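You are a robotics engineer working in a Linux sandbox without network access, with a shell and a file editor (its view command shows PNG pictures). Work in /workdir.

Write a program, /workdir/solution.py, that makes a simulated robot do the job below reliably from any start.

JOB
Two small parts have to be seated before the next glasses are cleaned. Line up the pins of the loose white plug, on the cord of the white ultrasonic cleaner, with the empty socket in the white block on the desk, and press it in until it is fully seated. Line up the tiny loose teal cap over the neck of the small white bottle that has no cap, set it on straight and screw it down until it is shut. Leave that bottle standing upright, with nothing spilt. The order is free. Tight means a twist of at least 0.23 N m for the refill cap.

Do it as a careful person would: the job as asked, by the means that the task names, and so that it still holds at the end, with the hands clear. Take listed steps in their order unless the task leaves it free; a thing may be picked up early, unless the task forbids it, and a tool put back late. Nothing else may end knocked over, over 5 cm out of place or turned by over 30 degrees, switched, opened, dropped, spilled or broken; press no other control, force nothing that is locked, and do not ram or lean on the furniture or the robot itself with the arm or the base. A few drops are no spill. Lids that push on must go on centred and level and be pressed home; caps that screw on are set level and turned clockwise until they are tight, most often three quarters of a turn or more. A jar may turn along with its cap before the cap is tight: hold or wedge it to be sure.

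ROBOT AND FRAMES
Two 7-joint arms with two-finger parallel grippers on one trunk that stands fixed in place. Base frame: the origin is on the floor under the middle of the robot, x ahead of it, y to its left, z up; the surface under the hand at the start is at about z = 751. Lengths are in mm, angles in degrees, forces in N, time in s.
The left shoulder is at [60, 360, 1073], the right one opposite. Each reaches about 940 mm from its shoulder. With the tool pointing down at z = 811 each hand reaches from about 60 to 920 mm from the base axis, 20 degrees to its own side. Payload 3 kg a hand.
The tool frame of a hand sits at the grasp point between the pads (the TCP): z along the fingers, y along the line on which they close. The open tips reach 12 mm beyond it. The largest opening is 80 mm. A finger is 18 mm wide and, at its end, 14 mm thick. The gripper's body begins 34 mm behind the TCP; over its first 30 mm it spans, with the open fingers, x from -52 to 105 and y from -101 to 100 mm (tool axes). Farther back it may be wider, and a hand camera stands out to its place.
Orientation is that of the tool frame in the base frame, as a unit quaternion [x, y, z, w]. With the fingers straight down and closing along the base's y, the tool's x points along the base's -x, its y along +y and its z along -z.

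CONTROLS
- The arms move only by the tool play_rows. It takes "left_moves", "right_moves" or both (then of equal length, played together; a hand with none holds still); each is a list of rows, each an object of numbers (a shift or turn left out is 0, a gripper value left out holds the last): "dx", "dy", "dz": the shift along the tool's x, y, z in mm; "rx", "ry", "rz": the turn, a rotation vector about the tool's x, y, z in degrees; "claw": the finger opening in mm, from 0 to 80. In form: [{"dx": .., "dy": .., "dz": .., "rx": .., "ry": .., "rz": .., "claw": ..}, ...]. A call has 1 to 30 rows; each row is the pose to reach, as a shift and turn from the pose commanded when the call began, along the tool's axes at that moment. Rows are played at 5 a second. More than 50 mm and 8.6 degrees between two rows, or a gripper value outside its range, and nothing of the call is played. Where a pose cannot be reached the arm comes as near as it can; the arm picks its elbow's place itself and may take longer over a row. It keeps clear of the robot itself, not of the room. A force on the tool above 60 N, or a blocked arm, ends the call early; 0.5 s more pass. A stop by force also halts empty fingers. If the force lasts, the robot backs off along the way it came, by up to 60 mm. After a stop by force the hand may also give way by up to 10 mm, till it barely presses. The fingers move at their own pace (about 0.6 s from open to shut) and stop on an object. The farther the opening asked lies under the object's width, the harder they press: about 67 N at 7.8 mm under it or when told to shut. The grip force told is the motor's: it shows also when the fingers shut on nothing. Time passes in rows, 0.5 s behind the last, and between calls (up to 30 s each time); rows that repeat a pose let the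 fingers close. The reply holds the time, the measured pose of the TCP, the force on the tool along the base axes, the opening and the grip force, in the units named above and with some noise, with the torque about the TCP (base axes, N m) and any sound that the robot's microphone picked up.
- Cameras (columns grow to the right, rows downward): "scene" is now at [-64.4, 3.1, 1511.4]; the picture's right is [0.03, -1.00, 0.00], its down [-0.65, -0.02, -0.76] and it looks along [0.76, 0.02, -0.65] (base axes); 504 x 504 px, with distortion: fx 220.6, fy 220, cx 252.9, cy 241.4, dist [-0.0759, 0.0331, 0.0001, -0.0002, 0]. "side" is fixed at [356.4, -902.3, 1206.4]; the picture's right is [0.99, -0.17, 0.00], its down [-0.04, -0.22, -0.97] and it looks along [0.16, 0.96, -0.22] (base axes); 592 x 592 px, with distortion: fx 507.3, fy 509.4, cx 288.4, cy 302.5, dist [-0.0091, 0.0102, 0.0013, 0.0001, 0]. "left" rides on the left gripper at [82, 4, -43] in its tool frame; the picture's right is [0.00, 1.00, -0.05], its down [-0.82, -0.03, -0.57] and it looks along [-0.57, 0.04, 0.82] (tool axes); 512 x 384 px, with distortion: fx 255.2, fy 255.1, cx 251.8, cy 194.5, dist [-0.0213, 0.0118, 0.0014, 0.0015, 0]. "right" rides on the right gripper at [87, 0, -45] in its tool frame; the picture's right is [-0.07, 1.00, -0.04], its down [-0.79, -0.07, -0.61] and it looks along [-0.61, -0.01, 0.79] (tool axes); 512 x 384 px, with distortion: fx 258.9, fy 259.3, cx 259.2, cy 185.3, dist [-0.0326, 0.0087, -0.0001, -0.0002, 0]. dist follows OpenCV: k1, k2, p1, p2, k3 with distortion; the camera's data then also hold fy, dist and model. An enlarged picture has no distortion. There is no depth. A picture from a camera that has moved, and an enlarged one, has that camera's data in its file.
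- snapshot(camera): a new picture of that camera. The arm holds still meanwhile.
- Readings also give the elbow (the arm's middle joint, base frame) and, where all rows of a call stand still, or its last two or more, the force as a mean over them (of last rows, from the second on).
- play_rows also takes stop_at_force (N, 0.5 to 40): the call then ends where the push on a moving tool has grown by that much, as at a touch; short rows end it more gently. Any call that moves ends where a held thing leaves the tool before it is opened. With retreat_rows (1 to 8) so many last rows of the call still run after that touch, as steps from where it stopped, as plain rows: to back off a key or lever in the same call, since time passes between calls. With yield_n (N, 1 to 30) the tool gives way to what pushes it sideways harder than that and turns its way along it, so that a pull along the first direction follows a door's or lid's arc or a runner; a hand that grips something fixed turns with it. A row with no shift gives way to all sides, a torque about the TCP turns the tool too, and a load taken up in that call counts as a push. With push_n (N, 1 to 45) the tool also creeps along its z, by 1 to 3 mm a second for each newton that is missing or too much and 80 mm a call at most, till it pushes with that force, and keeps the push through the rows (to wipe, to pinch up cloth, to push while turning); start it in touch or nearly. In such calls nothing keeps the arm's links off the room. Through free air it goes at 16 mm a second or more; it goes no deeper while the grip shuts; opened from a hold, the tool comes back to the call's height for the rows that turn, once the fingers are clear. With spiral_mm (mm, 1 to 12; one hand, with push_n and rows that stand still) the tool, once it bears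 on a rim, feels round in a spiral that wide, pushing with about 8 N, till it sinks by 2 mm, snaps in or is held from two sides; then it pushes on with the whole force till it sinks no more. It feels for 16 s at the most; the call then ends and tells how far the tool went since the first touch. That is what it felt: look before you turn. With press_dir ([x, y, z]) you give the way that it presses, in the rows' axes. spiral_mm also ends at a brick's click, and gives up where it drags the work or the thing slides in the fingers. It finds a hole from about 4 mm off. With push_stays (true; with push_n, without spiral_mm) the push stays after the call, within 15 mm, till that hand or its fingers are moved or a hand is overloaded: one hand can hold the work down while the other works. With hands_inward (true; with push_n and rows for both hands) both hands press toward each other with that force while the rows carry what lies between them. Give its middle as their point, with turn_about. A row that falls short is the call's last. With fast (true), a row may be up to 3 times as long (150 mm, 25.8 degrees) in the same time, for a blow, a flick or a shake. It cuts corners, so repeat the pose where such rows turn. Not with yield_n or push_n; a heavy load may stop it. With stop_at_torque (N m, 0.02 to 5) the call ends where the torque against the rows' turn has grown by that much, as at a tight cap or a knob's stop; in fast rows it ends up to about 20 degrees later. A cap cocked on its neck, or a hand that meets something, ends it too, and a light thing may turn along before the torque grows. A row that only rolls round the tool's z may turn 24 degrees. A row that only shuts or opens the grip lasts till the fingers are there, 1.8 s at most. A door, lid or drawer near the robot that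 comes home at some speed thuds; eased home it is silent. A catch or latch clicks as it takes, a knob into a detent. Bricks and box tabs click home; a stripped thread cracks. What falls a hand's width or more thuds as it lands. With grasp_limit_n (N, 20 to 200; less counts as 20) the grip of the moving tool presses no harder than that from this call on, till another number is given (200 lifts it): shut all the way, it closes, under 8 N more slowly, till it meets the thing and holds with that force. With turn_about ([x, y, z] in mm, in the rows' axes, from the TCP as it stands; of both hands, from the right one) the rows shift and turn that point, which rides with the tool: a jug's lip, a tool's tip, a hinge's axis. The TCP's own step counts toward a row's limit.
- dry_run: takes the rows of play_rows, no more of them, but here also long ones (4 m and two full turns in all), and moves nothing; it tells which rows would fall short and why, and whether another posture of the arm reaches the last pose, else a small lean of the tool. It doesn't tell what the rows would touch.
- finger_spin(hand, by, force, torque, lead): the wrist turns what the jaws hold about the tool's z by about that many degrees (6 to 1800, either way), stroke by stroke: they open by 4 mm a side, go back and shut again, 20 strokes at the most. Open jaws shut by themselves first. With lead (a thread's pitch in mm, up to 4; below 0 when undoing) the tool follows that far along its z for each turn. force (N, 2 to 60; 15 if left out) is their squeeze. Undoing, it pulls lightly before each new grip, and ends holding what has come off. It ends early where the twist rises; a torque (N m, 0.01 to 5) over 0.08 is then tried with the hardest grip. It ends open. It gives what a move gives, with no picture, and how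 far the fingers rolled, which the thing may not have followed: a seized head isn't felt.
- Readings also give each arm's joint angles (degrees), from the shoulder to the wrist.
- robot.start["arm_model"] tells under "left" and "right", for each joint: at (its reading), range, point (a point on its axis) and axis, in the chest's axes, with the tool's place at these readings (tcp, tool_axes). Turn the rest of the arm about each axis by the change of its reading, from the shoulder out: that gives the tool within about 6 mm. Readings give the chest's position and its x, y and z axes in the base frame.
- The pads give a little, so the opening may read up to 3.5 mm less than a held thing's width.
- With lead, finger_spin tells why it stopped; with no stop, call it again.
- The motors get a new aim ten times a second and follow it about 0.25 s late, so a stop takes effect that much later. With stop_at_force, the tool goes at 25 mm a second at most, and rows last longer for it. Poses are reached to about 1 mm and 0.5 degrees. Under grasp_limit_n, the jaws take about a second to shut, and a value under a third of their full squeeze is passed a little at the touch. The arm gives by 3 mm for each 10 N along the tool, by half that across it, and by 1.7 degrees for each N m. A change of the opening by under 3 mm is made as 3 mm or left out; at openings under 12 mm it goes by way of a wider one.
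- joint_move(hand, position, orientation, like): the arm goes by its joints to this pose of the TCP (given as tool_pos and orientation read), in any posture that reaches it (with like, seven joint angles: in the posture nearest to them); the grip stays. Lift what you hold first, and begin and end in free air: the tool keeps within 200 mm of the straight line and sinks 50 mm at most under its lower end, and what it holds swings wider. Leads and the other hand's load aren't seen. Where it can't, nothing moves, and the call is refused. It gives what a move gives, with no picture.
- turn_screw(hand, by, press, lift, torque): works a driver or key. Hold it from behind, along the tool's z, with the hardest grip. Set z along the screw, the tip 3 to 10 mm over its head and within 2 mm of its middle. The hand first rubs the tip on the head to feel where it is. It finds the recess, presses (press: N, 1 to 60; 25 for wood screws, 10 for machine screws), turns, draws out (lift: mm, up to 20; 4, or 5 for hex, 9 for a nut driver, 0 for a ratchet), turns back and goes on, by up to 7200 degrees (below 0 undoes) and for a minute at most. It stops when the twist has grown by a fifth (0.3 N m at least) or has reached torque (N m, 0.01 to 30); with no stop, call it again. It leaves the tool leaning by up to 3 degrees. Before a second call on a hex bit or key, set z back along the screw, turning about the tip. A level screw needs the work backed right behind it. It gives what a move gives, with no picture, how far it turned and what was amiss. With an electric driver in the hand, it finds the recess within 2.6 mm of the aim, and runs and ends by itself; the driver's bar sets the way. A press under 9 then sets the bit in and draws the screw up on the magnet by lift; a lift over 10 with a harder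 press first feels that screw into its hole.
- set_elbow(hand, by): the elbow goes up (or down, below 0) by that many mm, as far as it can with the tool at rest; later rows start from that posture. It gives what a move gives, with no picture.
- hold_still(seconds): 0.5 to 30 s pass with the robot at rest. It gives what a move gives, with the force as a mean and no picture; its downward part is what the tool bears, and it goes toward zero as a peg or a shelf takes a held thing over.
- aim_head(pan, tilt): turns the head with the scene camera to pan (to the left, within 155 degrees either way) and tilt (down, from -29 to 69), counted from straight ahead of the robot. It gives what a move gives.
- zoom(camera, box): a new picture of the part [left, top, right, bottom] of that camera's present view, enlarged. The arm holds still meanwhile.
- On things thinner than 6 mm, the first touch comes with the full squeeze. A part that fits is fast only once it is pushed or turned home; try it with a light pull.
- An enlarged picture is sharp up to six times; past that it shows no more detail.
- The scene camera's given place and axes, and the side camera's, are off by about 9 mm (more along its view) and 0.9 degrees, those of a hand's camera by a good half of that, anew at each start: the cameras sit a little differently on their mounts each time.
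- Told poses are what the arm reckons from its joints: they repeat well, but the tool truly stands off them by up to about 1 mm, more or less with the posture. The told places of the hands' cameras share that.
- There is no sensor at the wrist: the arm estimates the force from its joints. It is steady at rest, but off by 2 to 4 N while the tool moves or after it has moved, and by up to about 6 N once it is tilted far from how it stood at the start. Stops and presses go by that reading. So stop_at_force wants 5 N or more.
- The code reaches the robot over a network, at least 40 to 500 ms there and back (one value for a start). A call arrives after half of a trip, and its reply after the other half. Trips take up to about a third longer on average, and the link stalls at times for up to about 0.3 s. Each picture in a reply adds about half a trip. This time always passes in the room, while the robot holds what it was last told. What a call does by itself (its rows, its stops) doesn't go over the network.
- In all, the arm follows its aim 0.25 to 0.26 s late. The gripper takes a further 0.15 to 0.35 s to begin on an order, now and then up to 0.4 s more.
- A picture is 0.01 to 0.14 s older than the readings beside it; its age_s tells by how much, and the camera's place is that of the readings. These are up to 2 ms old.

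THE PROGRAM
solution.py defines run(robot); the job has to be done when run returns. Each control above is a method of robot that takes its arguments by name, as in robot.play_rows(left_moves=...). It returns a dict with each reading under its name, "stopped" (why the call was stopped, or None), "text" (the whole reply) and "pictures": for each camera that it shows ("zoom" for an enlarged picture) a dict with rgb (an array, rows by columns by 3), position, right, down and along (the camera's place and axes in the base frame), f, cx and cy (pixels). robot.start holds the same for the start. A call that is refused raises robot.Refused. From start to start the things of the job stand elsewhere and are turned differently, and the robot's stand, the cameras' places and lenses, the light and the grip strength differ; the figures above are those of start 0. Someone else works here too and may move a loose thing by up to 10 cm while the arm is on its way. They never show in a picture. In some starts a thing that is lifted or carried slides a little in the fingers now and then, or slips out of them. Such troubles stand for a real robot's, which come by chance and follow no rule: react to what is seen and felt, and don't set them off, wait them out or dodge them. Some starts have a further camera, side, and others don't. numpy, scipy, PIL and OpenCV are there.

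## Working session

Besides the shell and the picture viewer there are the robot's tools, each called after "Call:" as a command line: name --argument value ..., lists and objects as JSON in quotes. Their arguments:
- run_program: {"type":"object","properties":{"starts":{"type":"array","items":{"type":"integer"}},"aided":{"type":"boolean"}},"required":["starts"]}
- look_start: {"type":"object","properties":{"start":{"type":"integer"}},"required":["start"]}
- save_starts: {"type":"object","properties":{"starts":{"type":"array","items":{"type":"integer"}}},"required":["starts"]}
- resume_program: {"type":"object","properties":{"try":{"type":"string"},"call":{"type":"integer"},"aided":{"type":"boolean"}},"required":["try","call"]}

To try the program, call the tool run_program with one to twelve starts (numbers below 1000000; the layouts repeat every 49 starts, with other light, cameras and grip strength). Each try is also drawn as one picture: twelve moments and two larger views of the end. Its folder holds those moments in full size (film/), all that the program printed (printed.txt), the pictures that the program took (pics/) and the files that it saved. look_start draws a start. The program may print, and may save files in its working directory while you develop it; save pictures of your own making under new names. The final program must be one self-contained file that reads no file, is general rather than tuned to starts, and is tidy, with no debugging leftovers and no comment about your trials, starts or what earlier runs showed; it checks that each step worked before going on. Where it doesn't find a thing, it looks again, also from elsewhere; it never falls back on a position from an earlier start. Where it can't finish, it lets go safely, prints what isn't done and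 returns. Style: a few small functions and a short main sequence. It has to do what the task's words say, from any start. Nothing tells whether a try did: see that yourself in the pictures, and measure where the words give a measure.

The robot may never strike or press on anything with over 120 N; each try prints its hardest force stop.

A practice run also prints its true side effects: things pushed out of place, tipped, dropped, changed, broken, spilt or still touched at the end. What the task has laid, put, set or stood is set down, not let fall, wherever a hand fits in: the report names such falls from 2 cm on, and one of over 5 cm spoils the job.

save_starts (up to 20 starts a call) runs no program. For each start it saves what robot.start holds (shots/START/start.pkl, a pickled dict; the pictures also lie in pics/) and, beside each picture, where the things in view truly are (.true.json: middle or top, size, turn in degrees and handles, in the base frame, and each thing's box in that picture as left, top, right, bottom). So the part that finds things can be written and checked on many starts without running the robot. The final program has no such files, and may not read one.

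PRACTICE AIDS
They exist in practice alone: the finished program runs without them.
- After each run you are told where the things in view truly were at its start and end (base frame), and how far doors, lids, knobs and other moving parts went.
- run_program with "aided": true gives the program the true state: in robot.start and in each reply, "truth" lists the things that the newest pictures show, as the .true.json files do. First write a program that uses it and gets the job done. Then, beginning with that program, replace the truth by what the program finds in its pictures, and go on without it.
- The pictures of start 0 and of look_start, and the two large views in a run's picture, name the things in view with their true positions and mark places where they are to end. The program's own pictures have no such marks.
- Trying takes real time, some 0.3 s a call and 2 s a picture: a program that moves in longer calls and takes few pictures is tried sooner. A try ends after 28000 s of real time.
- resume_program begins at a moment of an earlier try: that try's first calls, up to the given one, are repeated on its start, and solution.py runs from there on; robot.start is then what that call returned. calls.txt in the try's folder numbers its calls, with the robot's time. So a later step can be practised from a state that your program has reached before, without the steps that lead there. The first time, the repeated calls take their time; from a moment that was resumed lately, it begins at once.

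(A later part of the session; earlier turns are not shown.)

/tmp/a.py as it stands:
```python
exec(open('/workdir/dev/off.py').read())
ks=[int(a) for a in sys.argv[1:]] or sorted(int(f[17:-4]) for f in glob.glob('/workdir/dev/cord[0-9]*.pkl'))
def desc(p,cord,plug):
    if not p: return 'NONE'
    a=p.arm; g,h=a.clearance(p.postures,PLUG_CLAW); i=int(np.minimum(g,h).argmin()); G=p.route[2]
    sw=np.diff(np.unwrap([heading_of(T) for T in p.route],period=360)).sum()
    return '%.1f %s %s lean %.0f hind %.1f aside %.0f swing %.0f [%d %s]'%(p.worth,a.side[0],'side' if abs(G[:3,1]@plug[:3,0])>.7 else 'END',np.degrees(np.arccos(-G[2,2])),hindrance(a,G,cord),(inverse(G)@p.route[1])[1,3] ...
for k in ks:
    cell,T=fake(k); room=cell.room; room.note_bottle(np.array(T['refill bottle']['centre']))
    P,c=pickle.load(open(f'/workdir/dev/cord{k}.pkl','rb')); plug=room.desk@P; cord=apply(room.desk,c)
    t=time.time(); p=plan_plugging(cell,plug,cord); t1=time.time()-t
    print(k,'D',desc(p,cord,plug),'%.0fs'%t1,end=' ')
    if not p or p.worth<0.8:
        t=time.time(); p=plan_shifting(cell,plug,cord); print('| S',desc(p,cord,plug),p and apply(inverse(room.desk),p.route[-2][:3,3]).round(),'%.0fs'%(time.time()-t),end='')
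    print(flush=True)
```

```bash
cd /workdir && cat src/h_plug.py src/i_plugging.py
```

```text
# ---------------------------------------------------------------- the plug

def seat_of(room, spin):
    """The plug's pose in the socket: cord down with a spin of 0, cord up with 180."""
    return room.desk @ pose((-11.5, 0, 80), (0, 0, -90)) @ pose(turn=(90, 0, 0)) @ pose(turn=spin * UP)


def about(point, turn):
    """The motion that turns things about a point, by a rotation vector."""
    return pose(point, turn) @ pose(-point)


def coil(hand, cord):
    """The turn of an upright hand at that place that would take the coils out of the cord: its writhe, undone."""
    far = np.outer(np.geomspace(3, 3000, 150), UP)
    line = np.r_[hand + far[::-1], np.linspace(hand, cord[0] + 10 * UP, 10)[:-1],
                 cord + np.linspace(10 * UP, 0, len(cord)), cord[-1] - far]
    steps, apart = np.gradient(line, axis=0), line[:, None] - line
    return -np.degrees(((np.cross(steps[:, None], steps) * apart).sum(2) / (length(apart) ** 3 + 1)).sum() / 2)


def unwindings(room, plug, cord, beside):
    """Turns about the vertical, with their merits, that point the plug's cord at the robot and free it of the hand.

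    The first undoes all coils; a coil on the cleaner's side may also be pulled out into a twist.
    beside tells where the hand comes down, as the cord may arch right over the plug.
    """
    hand = apply(plug, (beside, 0, 0))
    turns = np.arange(-720, 721, 360) - bearing(plug[:3, 1] @ room.desk[:3, :3])
    coiled, wound = coil(hand, cord), 180 - np.unwrap(bearing((cord[::-1] - hand).T), period=360)[-1]
    turns = np.unique([turns[abs(turns - wanted).argmin()] for wanted in (coiled, max(coiled, wound))])
    unwindings.coil = coiled  # DEBUG
    return [(turn, -((turn - coiled) / 250) ** 2) for turn in turns]


def way_in(grasp, aside=0):
    """Poses that bring the hand down beside a grasp and then over to it, so that a finger pushes the cord away."""
    return [grasp @ pose((0, aside, -100)), grasp @ pose((0, aside, -32)), grasp]


def width_at(grasp, plug):
    """The plug's width between the fingers: that of its body, or of the sleeve round its cord."""
    return SLEEVE_WIDTH if (inverse(plug) @ grasp)[1, 3] < -25 else PLUG_WIDTH


def hindrance(arm, grasp, cord, claw):
    """How badly the hand gets into the cord, or its fingertips into other things, on the way to a grasp."""
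    gap, height = arm.cell.room.clearance(apply(grasp, [[(0, side * (claw / 2 + 7), 2) for side in (1, -1)]]), 11, ())
    swept = np.concatenate([apply(inverse(grasp), cord) + back * UP for back in range(0, 100, 6)])
    centres, radii = arm.kin.hand_spheres(claw)
    depths = (radii + 5 - cdist(swept, centres)).reshape(17, -1).max(1)
    return depths.clip(0).sum() / (claw - 12) + max(0, 4 - gap[0], 6 - height[0])


def sidesteps(grasp, cord, claw):
    """How far to either side of a grasp the hand has to come down, for the cord never to get between its fingers."""
    x, y, z = apply(inverse(grasp), cord[12:]).T
    passing, reach = (abs(x) < 11) & (z < 12), claw / 2 + 14
    if (abs(y[passing & (z > -26)]) < reach - 3).any():
        return set()
    free = [aside for aside in range(-24, 25, 4) if (abs(y[passing & (z <= -26)] - aside) > reach + 3).all()]
    return {min(side, key=abs) for side in ([a for a in free if a <= 0], [a for a in free if a >= 0]) if side}


def side_grasps(plug, slants):
    """Ways to take the plug by its sides: tool pose, the plug's pose in the hand, and merit.

    The closing fingers swivel the plug square to them, but they do not roll it.
    """
    level = np.clip(np.degrees(np.arctan(plug[2, 0] / plug[2, 2])), -22, 22)
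    for swivel, roll in itertools.product((0, 12, -12, 22, -22), {0, level * (abs(level) > 10)}):
        for slant, way_round in itertools.product(slants, (1, -1)):
            grip = pose(turn=(0, roll, 0)) @ tool_pose((0, 0, 0), 90 * way_round, -slant * way_round) @ pose(-7 * UP)
            yield about(plug[:3, 3], swivel * UP) @ plug @ grip, inverse(grip), -(swivel / 25) ** 2 - (roll / 16) ** 2


def sleeve_grasps(plug):
    """The same for taking it by the round sleeve of its cord, which serves even when it lies on its side."""
    for roll, slant, way_round in itertools.product(range(-65, 15, 5), (0, -12, -24, -36), (1, -1)):
        grip = pose((0, slant / 20 - 31, 2), (0, roll, 0)) @ tool_pose((0, 0, 0), 90 * way_round, -slant * way_round)
        yield plug @ grip @ pose(-2 * UP), inverse(grip @ pose(-2 * UP)), -0.5


def end_grasps(plug):
    """The same for taking it by its ends, beside the cord."""
    for slant, way_round in itertools.product(range(0, 360, 10), (0, 180)):
        grip = tool_pose(2 * UP, way_round, slant) @ pose(-19.5 * UP)
        yield plug @ grip, inverse(grip), -1 - 3 * grip[2, 2] ** 8


def reaches(cell, grasps, plug, cord):
    """The same for those of the grasps that keep clear of the cord, with the way in for the tool pose."""
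    for grasp, held, merit in grasps:
        claw = width_at(grasp, plug) + PLAY
        if grasp[2, 2] < 0 and cell.right.hand_gaps([[grasp]], claw)[0] > 3:
            for aside in sidesteps(grasp, cord, claw):
                yield way_in(grasp, aside), held, merit - hindrance(cell.right, grasp, cord, claw) - (aside / 14) ** 2


def elbow_room(room, spot):
    """The merit of a spot in the desk frame, by its distance from the bottle."""
    return min(0, length(np.subtract(spot, room.boxes["bottle"][0])) - 170) / 30


def swings(room, grasp, turn):
    """Ways, with their merits, to turn the upright hand over the open desk. A cord still coiled bears no pull."""
    here = (inverse(room.desk) @ grasp)[:3, 3] * (1, 1, 0)
    for spot, early, short in itertools.product(SWING_SPOTS, (0, 0.5, 1), (0, 40, 80)):
        places = np.linspace(here + early * (spot - here), spot, 4)
        headings = heading_of(grasp) + np.linspace(0, turn - np.clip(turn, -short, short), 4)
        pull = max(0, length(places[0] - CORD_OUTLET) - length(here - CORD_OUTLET))
        yield (pose(apply(room.desk, places + 85 * UP), np.outer(headings, UP)) * (1, -1, -1, 1),
               elbow_room(room, spot) - pull / 30 - short / 200 - abs(turn) / 400)


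def plan_plugging(cell, plug, cord):
    """A plan that takes the plug, swings it round over the open desk and brings it to the socket, or None."""
    room, routes, merits = cell.room, [], []
    turns = {side: unwindings(room, plug, cord, 20 * side) for side in (-1, 0, 1)}
    ways_round = {0: side_grasps(plug, range(10, 70, 8)), 180: side_grasps(plug, range(-48, 9, 8))}
    for spin, grasps in ways_round.items():
        for way, held, merit in reaches(cell, grasps, plug, cord):
            lift, ends = shifted(way[2], 20 * UP), [seat_of(room, spin) @ pose(out * UP) @ inverse(held) for out in (50, 11)]
            merit -= 2 * (ends[0][2, 2] + 0.6) ** 2 + spin / 180
            for turn, ease in turns[np.sign(round(apply(inverse(plug) @ way[1], -20 * UP)[0] / 24))]:
                for swing, smoothness in swings(room, way[2], turn - spin):
                    routes.append([*way, lift, *swing, *ends])
                    merits.append(merit + ease + smoothness)
    return best_plan(arm.choose(routes, 44, merits, margin=20, least=3) for arm in cell.arms if routes)


def resting_places(room, plug, cord):
    """Poses on the open desk that the springy cord will put up with, and their merits.

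    They lie on an arc round the cleaner, with the plug turned a little out of its coil and its pins down.
    """
    turn, moved = min(unwindings(room, plug, cord, beside)[0][0] for beside in (-15, 15)), []
    for arc in range(-70, 50, 12):
        ease = np.clip(turn - arc + 200, -40, 0)
        place = about(cord[-1], arc * UP) @ about(cord[5], ease * UP) @ plug
        spot = (inverse(room.desk) @ place)[:3, 3]
        moved.append((place, elbow_room(room, spot) - (length(spot - (-190, 100, 25)) / 80) ** 2))
    for place, merit in sorted(moved, key=lambda pair: -pair[1])[:3]:
        upright = pose(place[:3, 3], (bearing(place[:3, 1]) - 90) * UP) @ pose(turn=(22, 0, 0))
        for rest in (*between(place, upright, (0, 0.3, 0.6, 1)), *upright @ pose(turn=np.outer((-40, -20, 20), (1, 0, 0)))):
            drop = apply(rest, np.concatenate(PLUG))[:, 2].min() - room.desk[2, 3] - 1
            yield shifted(rest, -drop * UP), merit - length(turn_of(inverse(upright) @ rest)) / 20


def plan_shifting(cell, plug, cord):
    """A plan that lays the plug where it is easier to take, or None."""
    places, routes, merits = list(resting_places(cell.room, plug, cord)), [], []
    for way, held, merit in reaches(cell, (*side_grasps(plug, range(0, 360, 10)), *end_grasps(plug)), plug, cord):
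        for rest, room_there in places:
            put = rest @ inverse(held)
            routes.append([*way, shifted(way[2], 15 * UP), shifted(put, 15 * UP), put, put @ pose(-75 * UP)])
            merits.append(merit + room_there - max(0, cell.room.desk[2, 3] + 17 - put[2, 3]))
    return best_plan(arm.choose(routes, PLUG_CLAW, merits, margin=20, least=3) for arm in cell.arms if routes)


def plan_dragging(cell, cord):
    """A plan that draws the plug by its cord, in an arc round the cleaner, out to the open desk, or None."""
    outlet, routes, merits = cell.room.at(*CORD_OUTLET), [], []
    arc = bearing(cell.room.at(-195, 100, 0) - outlet) - bearing(cord[0] - outlet)
    for k, skew, way_round, lean in itertools.product(range(12, 70, 6), (0, 20, -20), (0, 180), range(-50, 51, 10)):
        place = np.maximum(cord[k], (-np.inf, -np.inf, outlet[2]))
        grasp = tool_pose(place, bearing(cord[k + 3] - cord[k - 3]) + skew + way_round, lean)
        drawn = [about(outlet, arc * share * UP) @ grasp for share in (0, 1 / 3, 2 / 3, 1)]
        routes.append([grasp @ pose(-75 * UP), *drawn, drawn[-1] @ pose(-75 * UP)])
        merits.append(-hindrance(cell.right, grasp, cord, 36) - k / 50 - abs(skew) / 40 - length(place - cord[k]) / 5)
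    return best_plan(arm.choose(routes, 36, merits, margin=20, least=3) for arm in cell.arms)


def reach_for_plug(plan, plug):
    """Follow the plan as far as its grasp, looking at the plug twice on the way in case it has moved."""
    _, arm, route, _ = begin([plan])
    arm.grip(width_at(route[2], plug) + PLAY)
    seen = plug
    for stops in ([route[1], route[2] @ pose(-32 * UP)], [route[2]]):
        share, seen = fit(PLUG, seen, [arm.view(seen[:3, 3], 55)], (3, 3, 1, 4, 4, 4), (10, 7, 5, 4, 3, 2, 1.5, 1.5))
        moved = (seen @ inverse(plug) @ route[2] - route[2])[:3, 3] * (1, 1, 0)
        log('  confirm plug', round(share,2), (seen - plug)[:3, 3], turn_of(inverse(plug) @ seen))  # DEBUG
        if share < 0.55 or length(moved) > 15:
            arm.move(route[0], 15)
            raise Failed("the plug is no longer where it was seen")
        for stop in stops:
            arm.approach(shifted(stop, moved))


def shift_plug(plan, plug):
    """Lay the plug elsewhere, and let it go little by little so that its cord does not fling it."""
    _, arm, route, _ = plan
    reach_for_plug(plan, plug)
    try:
        arm.take(PLUG_WIDTH)
        arm.put_down(route[3:-1])
        for claw in np.arange(arm.read("finger_gap"), PLUG_CLAW, 3.5)[1:]:
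            arm.grip(claw)
    finally:
        arm.withdraw(PLUG_CLAW + 6, 75)


def drag_plug(plan):
    _, arm, route, _ = begin([plan])
    arm.grip(36)
    arm.approach(route[1])
    try:
        arm.take(6.5, 20)
        arm.carry(route[2:-1])
    finally:
        arm.withdraw(36, 75)


def plug_in_hand(arm, held):
    """The plug's pose in the hand, by a look at it."""
    plug = arm.tool @ held
    view = arm.view(plug[:3, 3], 42)
    guesses = [arm.tool @ pose(turn=(0, pitch, 0)) @ held @ pose(turn=(0, roll, 0))
               for pitch in (0, 15, -15) for roll in (0, 12, -12, 25, -25)]
    share, seen = best_fit(fit(PLUG, guess, [view], (1, 3, 3, 5, 4, 1), (6, 5, 4, 3, 2, 1.5, 1.2, 1)) for guess in guesses)
    d = inverse(plug) @ seen; log('  in hand', round(share,2), d[:3, 3], turn_of(d)); store('hand', view=pack(view), plug=plug, seen=seen, truth=tr().get(PN[0]), gap=arm.read('finger_gap'), tool=arm.tool)  # DEBUG
    return inverse(arm.tool) @ seen


def enter_socket(arm, held, seat):
    """Bring the pins of the held plug into the holes, far enough for it to stay there."""
    inward, outs = -seat[:3, 2], np.array([4, 8, 11, 14])

    def gap():
        return (inverse(seat) @ arm.tool @ held)[2, 3]

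    for _ in range(3):
        held = plug_in_hand(arm, held)
        plan = arm.choose([[seat @ pose(k * UP) @ inverse(held) for k in (50, 27, out)] for out in outs], 44, -outs / 2, seeds=())
        if not plan:
            raise Failed("the plug has turned in the fingers")
        ready, near, home = plan.route
        arm.settle(near)
        show(arm, '  near', PN + ['socket'])  # DEBUG
        arm.move(home, 2, stop_at_force=8)
        show(arm, '  touch %.1f' % gap(), PN)  # DEBUG
        if gap() > 15.5:
            arm.press(inward, 15, spiral_mm=5)
            show(arm, '  spiral %.1f' % gap(), PN)  # DEBUG
        if gap() < 15.5:
            arm.move(shifted(arm.tool, (home - arm.tool)[:3, 3] @ inward * inward), 2, stop_at_force=15)
            show(arm, '  in %.1f' % gap(), PN)  # DEBUG
            return
        arm.carry([ready])
    raise Failed("the pins did not find the holes")


def insert_plug(plan, plug):
    """Carry the plug to the socket and leave it sticking there; failing that, lay it back."""
    _, arm, route, _ = plan
    width = width_at(route[2], plug)
    seat = seat_of(arm.cell.room, 0 if (route[-1] @ inverse(route[2]) @ plug)[2, 1] > 0 else 180)
    reach_for_plug(plan, plug)
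    try:
        arm.take(width)
        arm.carry(route[3:-1])
        try:
            enter_socket(arm, inverse(route[-2]) @ seat @ pose(50 * UP), seat)
        except Failed:
            arm.put_down(route[-2:1:-1])
            raise
    finally:
        arm.withdraw(width + PLAY, 70)


def bring_plug(cell):
    """Lay the plug where one grasp can bring it to the socket, if need be, and stick it in."""
    for moves in range(4):
        plug, cord = find_plug(cell)
        cell.right.park()
        direct = plan_plugging(cell, plug, cord)
        shift = None if direct and direct.worth > -1.5 * (moves + 1) else plan_shifting(cell, plug, cord)
        if shift:
            shift_plug(shift, plug)
        elif direct:
            return insert_plug(direct, plug)
        else:
            drag_plug(plan_dragging(cell, cord))
    raise Failed("the plug could not be laid within reach")


def press_plug(cell):
    """Press the plug home with the tips of the shut fingers, in small steps till it has snapped in."""
    room, routes, merits = cell.room, [], []
    inward = room.desk[:3, 0]
    for lean, heading, way_round in itertools.product((85, 75, 65), (0, 15, -15, 30), (1, -1)):
        tip = room.desk @ tool_pose((-23, 0, 80), heading + 90 - 90 * way_round, lean * way_round) @ pose(-12 * UP)
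        routes.append([shifted(tip, ahead * inward) for ahead in (-60, 1)])
        merits.append(-((90 - lean) / 20) ** 2 - (heading / 20) ** 2 + way_round / 4)
    _, arm, route, _ = begin([arm.choose(routes, 0, merits, margin=20, least=3) for arm in cell.arms])
    log('  press with', arm.side, brief(route[0])); gap = lambda: (route[1] - arm.tool)[:3, 3] @ inward - 3  # DEBUG
    arm.grip(0, 20)
    try:
        arm.move(shifted(route[1], -16 * inward), 3, stop_at_force=6)
        show(arm, '  touch %.1f' % gap(), PN)  # DEBUG
        for _ in range(50):
            stopped = arm.play([pose(1.3 * inward @ arm.tool[:3, :3])])
            show(arm, '  press %.1f' % gap(), PN)  # DEBUG
            if stopped or -arm.read("wrist_force") @ inward > (30 if "snap" in cell.sounds else 50):
                return
            if (arm.tool - route[1])[:3, 3] @ inward > 4:
                raise Failed("the plug is not in the socket")
    finally:
        arm.move(route[0], 10)
        show(arm, '  after', PN + ['socket'])  # DEBUG
        arm.grip(80)


def socket_is_empty(cell):
    cell.park()
    holes = cell.room.at(0, 0, 80)
    return find_holes(cell.view(holes, 70), holes[2]) is not None


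def plug_in(cell):
    find_bottle(cell)
    if socket_is_empty(cell):
        cell.sounds = ""
        cell.room.boxes.pop("cord", None)
        bring_plug(cell)
    press_plug(cell)
    cell.room.boxes["cord"] = [(-165, 110, 0), (-60, 290, 90)]
    if "snap" not in cell.sounds or socket_is_empty(cell):
        raise Failed("the plug did not go home")
```

```bash
cd /workdir && cat src/g_cap.py && cat dev/aid.py dev/mk.sh dev/mkr.sh dev/t3.py dev/t9.py dev/s3.py dev/ed.py
```

```text
# ---------------------------------------------------------------- the cap

def hook(arm, held, mouth, heading, turn):
    """Catch the neck with one side of the cap's rim, level the cap and lower it; tells whether it sank on."""
    def at(out, depth, tilt):
        rim = pose(mouth, heading * UP) @ pose((10.3 + out, 0, -depth), (0, tilt, 0))
        return rim @ pose((-10.3, 0, 0), (turn - heading) * UP) @ inverse(held)

    def sunk():
        return mouth[2] - (arm.tool @ held)[2, 3]

    arm.settle(at(2.8, -6, 18))
    path = ((2.8, -2, 18), (2.8, 2, 18), (2.8, 2, 18), (0, 2, 18), (-1.5, 2, 18), (-2.2, 2.3, 12), (-2.8, 2.6, 6),
            (-3.3, 3, 0), (-3.3, 3, 0))
    before = arm.read("wrist_force")[2]
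    arm.play([inverse(arm.tool) @ at(*step) for step in path])
    if arm.read("wrist_force")[2] - before < 6:
        arm.move(at(-2, 13, 0), 2, stop_at_force=7)
    if 1.3 < sunk() < 6:
        arm.move(at(-2, 13, 0), 2, stop_at_force=10)
    return sunk() > 4


def seat_cap(arm, held, bottle, heading):
    """Set the held cap on the neck, each new try at a slightly different turn. A bottle that comes up with it is capped."""
    home = bottle
    arm.carry([tool_pose(bottle + 150 * UP, heading)])
    for turn in (0, 10, -10, 5, -5, 15, 2, 12, -8, 7, -3, -13):
        bottle = confirm(arm, BOTTLE, bottle, 25)
        cap = arm.tool @ held
        cap = fit(CAP, cap, [arm.view(cap[:3, 3], 30)], (0.1, 0.3, 3, 0, 0.5, 0), (6, 4, 3, 2, 1.5, 1)).place
        held = inverse(arm.tool) @ cap
        towards_home = heading if (bottle - home) @ arm.tool[:3, 0] > -6 else heading + 180
        if hook(arm, held, bottle + 104 * UP, towards_home, turn):
            return
        arm.carry([tool_pose(bottle + 150 * UP, heading)])
        if measure(arm, BOTTLE, bottle + 34 * UP, rise=0.3).share > 0.7:
            return arm.put_down([tool_pose(bottle + 105 * UP, heading)])
    raise Failed("the cap did not go on the neck")


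def set_cap(plan, cap, bottle):
    """Pick the upright cap up and set it on the bottle."""
    _, arm, route, _ = begin([plan])
    heading = heading_of(route[0])
    arm.grip(50)
    arm.approach(tool_pose(confirm(arm, CAP, cap, 25) + 60 * UP, heading))
    grasp = tool_pose(confirm(arm, CAP, cap, 25) + 16 * UP, heading)
    arm.approach(grasp)
    try:
        arm.take(24.4)
        arm.carry([shifted(grasp, 125 * UP)])
        seat_cap(arm, inverse(tool_pose(16 * UP, heading)), bottle, heading)
    except Failed:
        if arm.holds():
            arm.put_down([shifted(arm.tool, 25 * UP), shifted(grasp, 125 * UP), grasp])
        raise
    finally:
        arm.withdraw(50, 110)


def rearrange_cap(cell, cap, bottle):
    """Move the cap to an open spot and, unless it is upright, tip it about a quarter turn towards that."""
    middle, axis = apply(cap, 7.6 * UP), cap[:3, 2]
    middle[2] = max(apply(cap, CAP[0])[:, 2].min(), cell.room.desk[2, 3]) + 17.5
    headings = range(0, 360, 20) if abs(axis[2]) > 0.7 else [bearing(axis)]
    moves = [(h + a, lean, lean) for h in headings for a in (0, 180) for lean in (0, 30, 45)]
    if axis[2] < 0.7:
        moves += [move for h in headings for low in (-28, -23, -18) for move in ((h, low, 48), (h + 180, 48, low))]
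    places = [cell.room.at(-400, y, 17.5) for y in range(-80, 300, 40)]
    place = min((p for p in places if length(p - bottle) > 190), key=lambda p: length(p - middle))
    routes, merits = [], []
    for (heading, first, last), swing in itertools.product(moves, (0, 70, -70, 140, -140)):
        pick, put = tool_pose(middle, heading, first), tool_pose(place, heading + swing, last)
        routes.append([shifted(T, z * UP) for T, z in ((pick, 110), (pick, 0), (pick, 20), (put, 20), (put, 0))])
        merits.append(abs(last - first) / 10 - abs(swing) / 200)
    _, arm, route, _ = begin([arm.choose(routes, 50, merits, margin=12) for arm in cell.arms])
    arm.grip(50)
    try:
        arm.approach(route[1])
        arm.take(24.4)
        arm.put_down(route[2:])
    finally:
        arm.grip(50)
        arm.move(shifted(arm.tool, 110 * UP), 20)


def put_cap_on(cell, bottle):
    """Bring the cap to where it can be taken from above, if need be, and set it on the bottle."""
    for _ in range(6):
        cap = find_cap(cell)
        cell.park()
        foot = cap[:3, 3]
        stops = ((foot, 130, 0), (foot, 16, 0), (foot, 130, 0), (bottle, 150, 0), (bottle, 122, 18), (bottle, 122, -18))
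        routes = [[tool_pose(p + z * UP, heading, lean) for p, z, lean in stops] for heading in range(0, 360, 20)]
        plan = cap[2, 2] > 0.9 and best_plan(arm.choose(routes, 50, margin=20, least=6) for arm in cell.arms)
        if plan:
            return set_cap(plan, foot, bottle)
        rearrange_cap(cell, cap, bottle)
    raise Failed("the cap could not be turned upright")


def plan_screwing(cell, bottle):
    """Plans for one hand to hold the bottle from the side and the other to turn the cap from across it."""
    holds = []
    for arm, heading in itertools.product(cell.arms, range(0, 360, 15)):
        grips = [tool_pose(bottle + z * UP, heading, lean) @ pose((0, 0, -3)) for lean, z in ((84, 62), (78, 57), (70, 50))]
        plan = arm.choose([[g @ pose((50, 0, -80)), g @ pose((10, 0, -55)), g] for g in grips], 70, margin=15, skip=["bottle"])
        holds += [plan] if plan else []
    options = list(itertools.product((50, 62), (245, 225, 205, 185, 165), (60, 30)))
    pairs = []
    for hold in sorted(holds, key=lambda plan: -plan.worth):
        routes = []
        for lean, across, stroke in options:
            turn = [tool_pose(bottle + 108 * UP, heading_of(hold.route[0]) + across - a, lean) for a in (0, stroke)]
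            routes.append([turn[0] @ pose((0, 0, -60)), *turn])
        beside = hold.postures[-1]
        turn = hold.arm.other.choose(routes, 40, [o[2] / 50 for o in options], 20, skip=["bottle"], beside=beside)
        pairs += [(hold, turn)] if turn else []
        if len(pairs) == 8:
            break
    if not pairs:
        raise Failed("there is no room for both hands at the bottle")
    return max(pairs, key=lambda pair: pair[0].worth + pair[1].worth)


def stroke(arm, turns, squeeze, enough):
    """Turn the cap by each of the turns till the twist is enough, and let go. Gives the twist that it bore."""
    def twist():
        return -arm.other.read("ft_torque")[2]

    arm.grip(0, squeeze)
    down, start = -arm.tool[2, :3], twist()
    for turn in turns:
        steps = [pose(turn=down * a) for a in np.linspace(0, turn, int(turn / 7) + 2)[1:]]
        arm.play(steps, **(dict(push_n=6, press_dir=down.tolist()) if turn > 5 else {}))
        if twist() - start > enough:
            break
    loaded = twist()
    arm.grip(40)
    return min(loaded - start, loaded - twist())


def screw_cap(cell, seen):
    """Hold the bottle and turn the cap down till it has borne the twist twice."""
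    hold, turn = plan_screwing(cell, seen)
    holder, arm = hold.arm, turn.arm
    sweep = length(turn_of(inverse(turn.route[1]) @ turn.route[2]))
    with contextlib.ExitStack() as afterwards:
        holder.grip(70)
        holder.travel(hold.postures[0])
        holder.move(shifted(hold.route[1], confirm(holder, BOTTLE, seen, 25) - seen), 15)
        afterwards.callback(holder.move, hold.route[0], 15)
        bottle = confirm(holder, BOTTLE, seen, 25)
        holder.approach(shifted(hold.route[2], bottle - seen))
        afterwards.callback(holder.withdraw, 70, 50)
        holder.take(43, 45)
        arm.grip(40)
        arm.travel(turn.postures[0])
        afterwards.callback(arm.park)
        grasp = shifted(turn.route[1], confirm(arm, CAP, bottle + 96 * UP, 9) - seen - 95 * UP)
        arm.approach(grasp)
        afterwards.callback(arm.withdraw, 40, 60)
        for _ in range(int(900 / sweep)):
            if stroke(arm, [sweep], 22, 1) > 0.1:
                arm.settle(grasp)
                if all(stroke(arm, [1] * 10, 45, 0.4) > 0.3 for _ in range(2)):
                    return
            grasp = shifted(grasp, -sweep / 180 * UP)
            arm.settle(grasp)
    raise Failed("the cap did not become tight")


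def shut_bottle(cell):
    bottle, capped = find_bottle(cell)
    if not capped:
        put_cap_on(cell, bottle)
        bottle, capped = find_bottle(cell)
    if not capped:
        raise Failed("the cap is not on the bottle")
    screw_cap(cell, bottle)


import pickle, time, traceback
np.set_printoptions(precision=2,suppress=True,linewidth=220)
LOG=open('log.txt','w'); CALLS=open('long.txt','w'); DATA={}; CELL=[]; DEPTH=[0]
def log(*a):
    print(*a,file=LOG,flush=True); print(*a,file=CALLS,flush=True)
def tr(cell=None): return {k:v[-1] for k,v in DATA.get('truth',{}).items()}
def brief(x):
    if isinstance(x,Fit): return 'Fit(%.2f %s)'%(x.share,brief(x.place))
    if isinstance(x,Plan): return 'Plan(%.2f %s %s %s)'%(x.worth,x.arm.side,x.postures[0].round(),brief(x.route[-1]))
    if isinstance(x,np.ndarray) and x.shape==(4,4): return '%s z%s h%.0f'%(x[:3,3].round(1),x[:3,2].round(2),heading_of(x))
    if isinstance(x,np.ndarray) and x.size>12: return 'arr%s'%(x.shape,)
    if isinstance(x,tuple): return ' | '.join(map(brief,x))
    if isinstance(x,float): return '%.2f'%x
    return str(x)
def show(arm,tag,names=()):
    o=arm.cell.state;T=tr();h=arm.side
    log(tag,o['time'],o[h+'_tool_pos'],'F',o[h+'_wrist_force'],'gap',o[h+'_finger_gap'],*[(T[n]['centre'],T[n]['yaw'],T[n]['tilt']) for n in names if n in T])
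def pack(v): return dict(rgb=cv2.imencode('.png',v.raw)[1],position=v.pose[:3,3],right=v.pose[:3,0],down=v.pose[:3,1],along=v.pose[:3,2],f=v.focal,cx=v.middle[0],cy=v.middle[1])
def dump(): pickle.dump(DATA,open('data.pkl','wb'))
class Spy:
    def __init__(s,r): s.r=r; s.start=r.start; s.Refused=r.Refused; s.note(r.start); s.n=0
    def note(s,o):
        for t in o.get('truth',[]):
            if t['name']=='refill cap' and t['centre'][1]>380 and t['centre'][2]>800: continue
            DATA.setdefault('truth',{}).setdefault(t['name'],[]).append(t)
        return o
    def __getattr__(s,n):
        def call(**k):
            s.n+=1
            try: o=s.note(getattr(s.r,n)(**k))
            except s.Refused as e:
                log('REFUSED',s.n,n,e,np.round(k.get('like',0)),np.round(k.get('position',0)),'from',CELL and 'hand' in k and CELL[0].state[k['hand']+'_joint angles']); raise
            h=k.get('hand') or ('left' if 'left_moves' in k else 'right' if 'right_moves' in k else None)
            if h:
                extra=[l[:200] for l in o['text'].split('\n') if not l.startswith(('left_','right_','chest','head','time','right joints','left joints','stops so far'))]
                line=('   #%d'%s.n,n[:5],h[0],o['time'],o[h+'_tool_pos'],'F',o[h+'_wrist_force'],'Tz',o['left_ft_torque'][2],o['right_ft_torque'][2],'gap',o[h+'_finger_gap'],o[h+'_grasp_force'],np.round(o[h+'_joint angles']),{a:b for a,b in k.items() if a in('push_n','stop_at_force','spiral_mm')} or '',extra or '')
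                (log if (extra and n=='play_rows' and 'stop_at_force' not in k) or (o['stopped'] and n!='play_rows') else lambda *a:print(*a,file=CALLS,flush=True))(*line)
            else: print('   #%d'%s.n,n,k.get('camera',''),file=CALLS)
            return o
        return call
_vi=View.__init__
def _v(s,p,*a): _vi(s,p,*a); s.raw=np.asarray(p['rgb'],np.uint8)
View.__init__=_v
_ci=Cell.__init__
def _c(s,r): _ci(s,Spy(r)); CELL[:]=[s]
Cell.__init__=_c
def trace(name,note=None,owner=None):
    f=getattr(owner,name) if owner else globals().get(name)
    if f is None: return
    def g(*a,**k):
        t=time.process_time()
        try: r=f(*a,**k)
        except Failed as e: log('#%d'%CELL[0].robot.n,name,'FAILED',e); raise
        log('#%d'%CELL[0].robot.n,name,brief(r) if r is not None else '',(note(r,*a,**k) or '') if note else '','(%.0fs)'%(time.process_time()-t) if time.process_time()-t>5 else ''); return r
    g.__name__=name
    setattr(owner,name,g) if owner else globals().__setitem__(name,g)
def store(tag,**k): DATA.setdefault(tag,[]).append(k)
def _sv(r,cell):
    DATA['desk']=cell.room.desk; DATA['corr']=cell.corrections
    return 'socket %s yaw %.1f '%(cell.room.at(11,0,80).round(1),turn_of(cell.room.desk)[2]-90)+' '.join(str(np.r_[c[:3,3],turn_of(c)].round(1)) for c in cell.corrections.values())+' n=%d'%calibrate.n
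trace('survey',_sv)
trace('measure',lambda r,c,s,f,**k:('cap' if s is CAP else 'bottle')+' '+getattr(c,'side','scene'))
trace('fit_plug',lambda r,room,v,c:store('fit_plug',views=[pack(x) for x in v],middle=c,r=tuple(r)) or 'n%d sc %.0f'%(len(v),trace_cord.score))
trace('spot_plug',lambda r,room,v:store('cord' if len(v)>3 else 'cord0',views=[pack(x) for x in v],place=r,boxes=dict(room.boxes),score=trace_cord.score))
trace('find_plug',lambda r,cell:DATA['cord'][-1].update(plug=r[0],r=r[1]))
trace('hook',lambda r,arm,held,mouth,h,t:'held %s turn %d depth %.1f'%(brief(held),t,(arm.tool@held)[2,3]-mouth[2]))
trace('stroke',lambda r,arm,*a:'%s gap %s F %s'%(arm.tool[:3,3].round(1),a[1],arm.other.read('wrist_force')))
for n in ('set_cap','plan_screwing','screw_cap'): trace(n)
def attempt(f,*a):
    try: f(*a); return True
    except Failed as e: log('failed',e)
    except Exception: log(traceback.format_exc())
    finally: dump()
trace('fit_cap',lambda r,v,m:store('fit_cap',views=[pack(x) for x in v],middle=m,r=tuple(r),truth=tr().get('refill cap')) or 'hollow %.2f'%fit_cap.hollow)
def _pd(p,cell,plug,cord):
    if not p: return 'NONE'
    G=p.route[2]; sw=np.diff(np.unwrap([heading_of(T) for T in p.route],period=360)).sum()
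    w=width_at(G,plug); up=len(p.route)>8 and (p.route[-1]@inverse(G)@plug)[2,1]<0; g=inverse(plug)@G
    return '{%s%s l%.0f r%.0f h%.1f a%.0f w%.0f}'%('SLV' if w<20 else 'side' if abs(G[:3,1]@plug[:3,0])>.7 else 'END','^'*int(up),np.degrees(np.arccos(-G[2,2])),np.degrees(np.arctan2(-g[0,2],-g[2,2])),hindrance(p.arm,G,cord,w+PLAY),(inverse(G)@p.route[1])[1,3],sw)
trace('plan_plugging',_pd); trace('plan_shifting',_pd)
for n in ('rearrange_cap','plan_dragging','shift_plug','drag_plug','insert_plug','press_plug','socket_is_empty','find_bottle'): trace(n)
PN=['ultrasonic cleaner plug']
def resumed(robot,desk,corr):
    class R:
        start=dict(robot.start); Refused=robot.Refused
        def __getattr__(s,n): return getattr(robot,n)
    R.start['pictures']={}
    for c in ('scene','left','right'):
        o=robot.snapshot(camera=c); p=dict(R.start['pictures'],**o['pictures']); R.start.update(o); R.start['pictures']=p
    cell=Cell(R()); DATA['desk']=cell.room.desk=np.array(desk); DATA['corr']={k:np.array(v) for k,v in corr.items()}; cell.corrections={k:np.array(v) for k,v in corr.items()}
    return cell
def finish(cell):
    if cell.room.desk is not None: cell.view(cell.room.at(-200,180,40),380)
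    U=DATA.get('truth',{}).get('ultrasonic cleaner')
    if U: log('CLEANER moved',np.subtract(U[-1]['centre'],U[0]['centre']))
    log('END',cell.state['time']); dump()
    cell.do('aim_head',pan=120,tilt=0)
@contextlib.contextmanager
def watch(cell,plan,side=112,slope=25):
    """debug: the left camera watches every move of the right arm"""
    L=cell.left; rest=L.rest; mv=Arm.move
    def m(s,*a,**k):
        r=mv(s,*a,**k)
        if s is cell.right and length((s.tool-DATA.get('wl',0))[:3,3])>21:
            DATA['wl']=s.tool
            v=L.view((s.tool[:3,3]*3+cell.room.at(*CORD_OUTLET))/4,150); store('watch',view=pack(v),n=cell.robot.n); U=DATA['truth']['ultrasonic cleaner']
            log('   watch',cell.robot.n,apply(inverse(cell.room.desk),s.tool[:3,3]).round(),np.subtract(U[-1]['centre'],U[0]['centre']))
        return r
    if plan.arm is cell.right and L.aim(cell.room.at(-130,100,60),side,slope,560): L.rest=L.tool; Arm.move=m
    try: yield
    finally: Arm.move=mv; L.rest=rest
#!/bin/bash
# mk.sh test-file [src parts...]
cd /workdir; t=$1; cat src/[a-y]_*.py dev/aid.py $t > solution.py
#!/bin/bash
# mkr.sh test-file run-folder [index of the plug state]
cd /workdir; dev/mk.sh $1
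python - $2 ${3:-0} >> solution.py <<'PY'
import sys,pickle
D=pickle.load(open(f'/workdir/runs/{sys.argv[1]}/data.pkl','rb'))
print('DESK=',D['desk'].tolist()); print('CORR=',{k:v.tolist() for k,v in D['corr'].items()})
if 'cord' in D:
    e=D['cord'][int(sys.argv[2])]; print('BOTTLE0=',[[float(x) for x in p] for p in e['boxes']['bottle']])
    if 'plug' in e: print('PLUG0=np.array(',e['plug'].tolist(),')'); print('CORD0=np.array(',e['r'].round(1).tolist(),')')
PY
def run(robot):
    cell=Cell(robot)
    attempt(lambda: persist(survey,cell,2) and persist(plug_in,cell,2))
    attempt(cell.park); finish(cell)
_run=run
def run(robot):
    attempt(_run,robot); cell=CELL[0]
    if cell.room.desk is not None: cell.view(cell.room.at(-400,200,40),380)
    T=tr()
    if T: log('NOTE CAP',np.subtract(T['refill cap']['centre'],T['refill bottle']['centre']),'PLUG',np.subtract(T[PN[0]]['centre'],T['socket']['centre']))
    finish(cell)
# s3.py RUN...: one line per plug move, and top views of each state
exec(open('/workdir/dev/ds.py').read())
import re
ims=[]; N=8
def top(P,c):
    im=np.full((230,200,3),40,np.uint8); im[-1]=im[:,-1]=128
    px=lambda p:np.c_[(320-p[:,1])/2,(80-p[:,0])/2].astype(np.int32)
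    for n in ('cleaner','block','glasses','shelf'): cv2.rectangle(im,*map(tuple,px(np.array(Room().boxes[n]))),(90,90,90))
    for j,part in sorted(enumerate(PLUG),key=lambda a:apply(P,a[1])[:,2].mean()): cv2.fillConvexPoly(im,cv2.convexHull(px(apply(P,part))),(255,255,255) if j<2 else (200,100,255))
    for i in np.argsort(c[:,2]): cv2.circle(im,tuple(px(c)[i]),1,cv2.applyColorMap(np.uint8([[min(255,max(0,c[i,2]*2+30))]]),cv2.COLORMAP_JET)[0,0].tolist(),-1)
    return im
for r in runs(*sys.argv[1:]):
    D=load(r); out=r+':'; L=open(f'/workdir/runs/{r}/long.txt').read().split('\n'); gap=''
    for l in L:
        m=re.search(r' gap ([\d.]+) ',l)
        if m: gap=m[1]
        for pat,fmt in ((r'#(\d+) fit_plug Fit\((\S+).*z\[.* (\S+) ?\]','\n  #{} fit {} z{}'),(r'plan_(\w)\w+ Plan\((\S+) (\w)',' {}({}{})'),(r'plan_.*(\{.*\})','{}'),(r'heard: (snap|thud)',' *{}*'),(r'in hand (\S+)',' h{}'),(r'confirm plug (\S+)',' c{}'),(r'TROUBLE \S+ (.{0,24})',' !{} g'+gap),(r'(shift|drag|insert|press)_plug  ',' {}'),(r'^  (touch|spiral|in) ([-\d.]+) ',' {}{}'),(r'CLEANER moved (.*)','\n  cleaner {}'),(r'^(Traceback|REFUSED)',' {}'),(r'^NOTE (.*)',' {}')):
            m=re.search(pat,l)
            if m: out+=fmt.format(*m.groups())
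        m=re.search(r'unwinding (\S+)\.\d+ off (\S+) score (\S+)',l)
        if m and ' turn ' not in out.split('\n')[-1]: out+=' turn {} off {} sc {}'.format(*m.groups())
    print(out)
    row=[label(top(inverse(D['desk'])@e['plug'],apply(inverse(D['desk']),e['r'])),r[9:]+':%d'%i) for i,e in enumerate(D.get('cord',[])) if 'plug' in e][:N]
    ims+=row+[np.zeros((2,2),np.uint8)]*0
sheet(ims,N)
import re
def sub(f,a,b):
    f='/workdir/src/'+f if '/' not in f else f
    s=open(f).read(); assert s.count(a)==1,(f,a,s.count(a)); open(f,'w').write(s.replace(a,b))
def func(f,name,new):
    f='/workdir/src/'+f if '/' not in f else f
    s=open(f).read(); i=s.index('def %s('%name); m=re.compile(r'\n\n\n(?=\S)|\n*\Z').search(s,i); open(f,'w').write(s[:i]+new.strip('\n')+s[m.start():])
```

```bash
cd /workdir && cat runs/058_start242/log.txt | cut -c1-250; ls runs/058_start242 runs/058_start242/pics | head -80; tail -30 runs/058_start242/calls.txt | cut -c1-220
```

```text
#61 survey  socket [916.9 -77.7 828.7] yaw -86.2 [-0.8 -0.6 -0.7  0.2 -0.3  0.5] [ 1.8  2.6 -7.3 -0.3 -0.2  0.3] [-1.7  5.8  0.8 -0.5 -0.5 -0.4] n=11 (7s)
#63 measure Fit(0.94 [559.1 282.  748.7] z[0. 0. 1.] h180) bottle scene 
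#64 find_bottle [559.1  281.99 748.73] | False  
#65 socket_is_empty True  
#77 spot_plug [926.45 -43.79 785.3 ]  
#77 find_plug FAILED the plug was not found
TROUBLE plug_in the plug was not found
#82 measure Fit(0.94 [559.1 282.  748.7] z[0. 0. 1.] h180) bottle scene 
#83 find_bottle [559.11 281.98 748.73] | False  
#84 socket_is_empty True  
#96 spot_plug [922.   -43.45 788.56]  
#96 find_plug FAILED the plug was not found
TROUBLE plug_in the plug was not found
CLEANER moved [0. 0. 0.]
END 148.6
runs/058_start242:
calls.txt
data.pkl
film
film.png
log.txt
long.txt
pics
printed.txt
solution.py

runs/058_start242/pics:
000_left.json
000_left.png
000_right.json
000_right.png
000_scene.json
000_scene.png
000_side.json
000_side.png
005_scene.json
005_scene.png
006_zoom.json
006_zoom.png
012_zoom.json
012_zoom.png
015_zoom.json
015_zoom.png
019_zoom.json
019_zoom.png
024_zoom.json
024_zoom.png
030_zoom.json
030_zoom.png
044_zoom.json
044_zoom.png
048_zoom.json
048_zoom.png
053_zoom.json
053_zoom.png
059_zoom.json
059_zoom.png
066_zoom.json
066_zoom.png
076_scene.json
076_scene.png
077_zoom.json
077_zoom.png
078_zoom.json
078_zoom.png
079_zoom.json
079_zoom.png
080_zoom.json
080_zoom.png
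081_zoom.json
081_zoom.png
090_zoom.json
090_zoom.png
095_zoom.json
095_zoom.png
100_zoom.json
100_zoom.png
101_zoom.json
101_zoom.png
102_zoom.json
102_zoom.png
103_zoom.json
103_zoom.png
104_zoom.json
104_zoom.png
112_zoom.json
112_zoom.png
117_zoom.json
117_zoom.png
123_zoom.json
123_zoom.png
73 107.5 s zoom
74 110.3 s joint_move
75 112.2 s joint_move
76 114.0 s joint_move
77 114.2 s zoom
78 117.5 s joint_move
79 119.7 s joint_move
80 121.1 s joint_move
81 121.5 s zoom
82 122.0 s zoom
83 122.5 s zoom
84 122.8 s zoom
85 123.2 s zoom
86 125.9 s joint_move
87 127.6 s joint_move
88 129.2 s joint_move
89 131.0 s joint_move
90 132.5 s joint_move
91 133.9 s joint_move
92 134.2 s zoom
93 136.9 s joint_move
94 138.6 s joint_move
95 140.3 s joint_move
96 140.6 s zoom
97 143.7 s joint_move
98 145.9 s joint_move
99 147.2 s joint_move
100 148.6 s joint_move
101 149.0 s zoom
102 151.8 s aim_head
```

```bash
cd /workdir && cat dev/ds.py dev/v.py dev/pic.py dev/tc.py dev/a.py dev/pa.sh dev/off.py; python dev/pic.py 058_start242 66 70 73 77
```

```text
exec(open('/workdir/dev/off.py').read())
from mont import mont
def load(run): return pickle.load(open(f'/workdir/runs/{run}/data.pkl','rb'))
def bgr(v): return np.ascontiguousarray(np.clip(v.rgb if isinstance(v,View) else v['rgb'],0,255).astype(np.uint8)[...,::-1])
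def calib(D):
    v=View(D['scene_socket'][0]); px=find_holes(v,831); P=v.on_level(px,831); sights=[('scene',v,px)]
    for cam,tag in (('left','left_socket'),('right','socket')):
        for p in D[tag]:
            v=View(p); sights.append((cam,v,find_holes(v,831)))
    return calibrate(sights,pose(P.mean(0)-[0,0,80]))
def draw(v,shape,place,half=None):
    im=bgr(v); im=np.clip(im*(200/np.percentile(im,98)),0,255).astype(np.uint8)
    for p in outline(shape,place,v)[1]: cv2.circle(im,tuple((p*8).round().astype(int)),6,(0,0,255),-1,cv2.LINE_AA,3)
    if half:
        c=v.project(place[:3,3]); r=int(half*v.scale(place[:3,3])); im=cv2.resize(cv2.getRectSubPix(im,(2*r,2*r),tuple(c.round())),(300,300),interpolation=cv2.INTER_CUBIC)
    return im
def unpack(p): return View(dict(p,rgb=cv2.imdecode(p['rgb'],1)))
def runs(*pats): return [os.path.basename(d) for p in pats for d in sorted(glob.glob('/workdir/runs/%s*'%p))]
def sheet(ims,cols,out='/tmp/m.png'):
    h=max(i.shape[0] for i in ims); w=max(i.shape[1] for i in ims); rows=-(-len(ims)//cols); M=np.zeros((rows*h,cols*w,3),np.uint8)
    for k,i in enumerate(ims):
        if i.ndim==2: i=np.dstack([np.clip(i,0,255).astype(np.uint8)]*3)
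        M[k//cols*h:k//cols*h+i.shape[0],k%cols*w:k%cols*w+i.shape[1]]=i
    cv2.imwrite(out,M)
def label(im,t): cv2.putText(im,t,(3,14),0,0.45,(0,255,255),1,cv2.LINE_AA); return im
# v.py RUN:idx ... near views of the plug with the traced cord
exec(open('/workdir/dev/ds.py').read())
ims=[]
for a in sys.argv[1:]:
    r,i=a.split(':'); D=load(runs(r)[0]); e=[e for e in D['cord'] if 'plug' in e][int(i)]
    for p in ([e['views'][0]]+e['views'][-4:]):
        v=unpack(p); mid=(e['plug'][:3,3]*2+apply(D['desk'],CORD_OUTLET))/3; im=bgr(v); im=np.clip(im*(230/np.percentile(im,99)),0,255).astype(np.uint8)
        for q in v.project(e['r'])[::3]: cv2.circle(im,tuple((q*8).round().astype(int)),5,(0,0,255),-1,cv2.LINE_AA,3)
        k=int(140*v.scale(mid)); ims.append(label(cv2.resize(cv2.getRectSubPix(im,(2*k,2*k),tuple(v.project(mid).round())),(300,300),interpolation=cv2.INTER_CUBIC),a[-6:]+' %.0f'%e['score']))
sheet(ims,5)
# pic.py RUN call... : sheet of the program's zoom pictures by Spy call number
import sys,glob,re,os
sys.path.insert(0,'/workdir/dev'); from mont import mont
def pics(run):
    fs=sorted(glob.glob(f'/workdir/runs/{run}/pics/*_zoom.png'),key=lambda f:int(os.path.basename(f).split('_')[0]))
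    ns=[int(m[1]) for l in open(f'/workdir/runs/{run}/long.txt') for m in [re.match(r'   #(\d+) zoom',l)] if m]
    return dict(zip(ns,fs))
if __name__=='__main__':
    P=pics(sys.argv[1]); ns=[n for a in sys.argv[2:] for n in (range(int(a.split('-')[0]),int(a.split('-')[-1])+1)) if n in P]
    mont([P[n] for n in ns],'/tmp/m.png',min(len(ns),3 if len(ns)<7 else 5),1 if len(ns)<7 else .6,labels=ns)
# tc.py RUN...: re-trace stored states; shows those that differ
exec(open('/workdir/dev/ds.py').read())
s=open('/workdir/dev/s3.py').read(); exec(s[s.index('def top'):s.index('for r in runs')])
ims=[];n=0;sc=[]
for r in runs(*sys.argv[1:]):
    try: D=load(r); D['desk']
    except Exception: continue
    room=Room(); room.desk=D['desk']; I=inverse(room.desk)
    for i,e in enumerate([e for e in D.get('cord',[]) if 'plug' in e and len(e['views'])>3]):
        c=trace_cord(room,[unpack(p) for p in e['views']],e['plug']); n+=1; m=min(len(c),len(e['r'])); d=length(c[:m]-e['r'][:m]).max(); sc.append(trace_cord.score)
        if d>25 or trace_cord.score<60:
            ims+=[label(top(I@e['plug'],apply(I,x)),t) for x,t in ((e['r'],r[:3]+' '+r[9:]+':%d'%i),(c,'new %.0f'%trace_cord.score))]
print(n,len(ims)//2,np.percentile(sc,(0,5,50))); sheet(ims[:48],8)
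# a.py K | RUN:idx ... offline planner
exec(open('/workdir/dev/ds.py').read())
src=open('/workdir/dev/aid.py').read(); exec(src[src.index('def _pd'):src.index("trace('plan_plugging'")])
ks=sys.argv[1:] or sorted((f[17:-4] for f in glob.glob('/workdir/dev/cord[0-9]*.pkl')),key=int)
def desc(p,cord,plug):
    if not p: return 'NONE'
    a=p.arm; g,h=a.clearance(p.postures,44); i=int(np.minimum(g,h).argmin())
    return '%.1f %s %s [%d %s]'%(p.worth,a.side[0],_pd(p,0,plug,cord),i,why(a,p.postures[i],44,1))
def state(k):
    if ':' in k:
        r,i=k.split(':'); D=load(r); e=[e for e in D['cord'] if 'plug' in e][int(i)]; cell,T=fake(int(r.split('start')[1])%49)
        cell.room.desk=D['desk']; cell.room.boxes['bottle']=e['boxes']['bottle']; return cell,e['plug'],e['r']
    cell,T=fake(int(k)); room=cell.room; room.note_bottle(np.array(T['refill bottle']['centre']))
    P,c=pickle.load(open(f'/workdir/dev/cord{k}.pkl','rb')); return cell,room.desk@P,apply(room.desk,c)
if __name__=='__main__':
  for k in ks:
    cell,plug,cord=state(k); room=cell.room
    t=time.time(); p=plan_plugging(cell,plug,cord); t1=time.time()-t
    out='%s roll %.0f D %s %.0fs'%(k,np.degrees(np.arctan2(-plug[2,0],plug[2,2])),desc(p,cord,plug),t1)
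    if (not p or p.worth<0) and os.environ.get('S'):
        t=time.time(); p=plan_shifting(cell,plug,cord); out+=' | S %s %s %.0fs'%(desc(p,cord,plug),p and apply(inverse(room.desk),p.route[-2][:3,3]).round(),time.time()-t)
    print(out,flush=True)
#!/bin/bash
export OMP_NUM_THREADS=1 OPENBLAS_NUM_THREADS=1; cd /workdir; n=$(( ($#+1)/2 ))
python dev/a.py "${@:1:$n}" > /tmp/o1 2>&1 & [ $# -gt 1 ] && python dev/a.py "${@:$((n+1))}" > /tmp/o2 2>&1; wait; cat /tmp/o1; [ $# -gt 1 ] && cat /tmp/o2
import sys,glob,pickle,os,time
sys.path.insert(0,'/workdir/dev')
from truth import things
exec(''.join(open(f).read() for f in sorted(glob.glob('/workdir/src/[a-y]_*.py'))))
np.set_printoptions(precision=2,suppress=True,linewidth=220)
class Fake:
    def __init__(s,k): s.start=pickle.load(open(f'/workdir/shots/{k}/start.pkl','rb'))
def fake(k):
    cell=Cell(Fake(k)); T=things(k); S=T['socket']
    cell.room.desk=pose(S['centre'],(0,0,S['yaw']+90))@pose((-11,0,-80))
    for a in (cell.left,cell.right):
        Q,ok=a.kin.solve(a.read('joint angles')[None],a.rest[None]); setq(a,Q[0])
    return cell,T
def setq(a,q):
    T=a.kin.chain(np.array(q,float)[None])[0,6]@a.kin.tool; s=a.cell.state
    s[a.side+'_joint angles']=q; s[a.side+'_tool_pos']=T[:3,3]; s[a.side+'_orientation']=Rotation.from_matrix(T[:3,:3]).as_quat()
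def why(a,q,claw,n=3):
    c,r=a.kin.spheres(q[None],claw); c=c[:,:-3]; r=r[:-3]; L=apply(inverse(a.cell.room.desk),c[0]); o=[]
    g=L[:,2]-r; o.append((g.min().round(),'floor',int(g.argmin())))
    for name,(lo,hi) in a.cell.room.boxes.items():
        g=length(L-np.clip(L,lo,hi))-r; o.append((g.min().round(),name,int(g.argmin())))
    return ' '.join('%s#%d:%d'%(b,c,a) for a,b,c in sorted(o)[:n])
RAISED=(0,13,17,20,22,27,28,32,33,37,43,44,47)
def guess_plug(k,T):
    t=T['ultrasonic cleaner plug']; tilt=t['tilt']*(-1 if k in RAISED else 1)
    return pose(t['centre'],t['yaw']*UP)@pose(turn=(tilt,0,0))@pose(9.5*UP)
```

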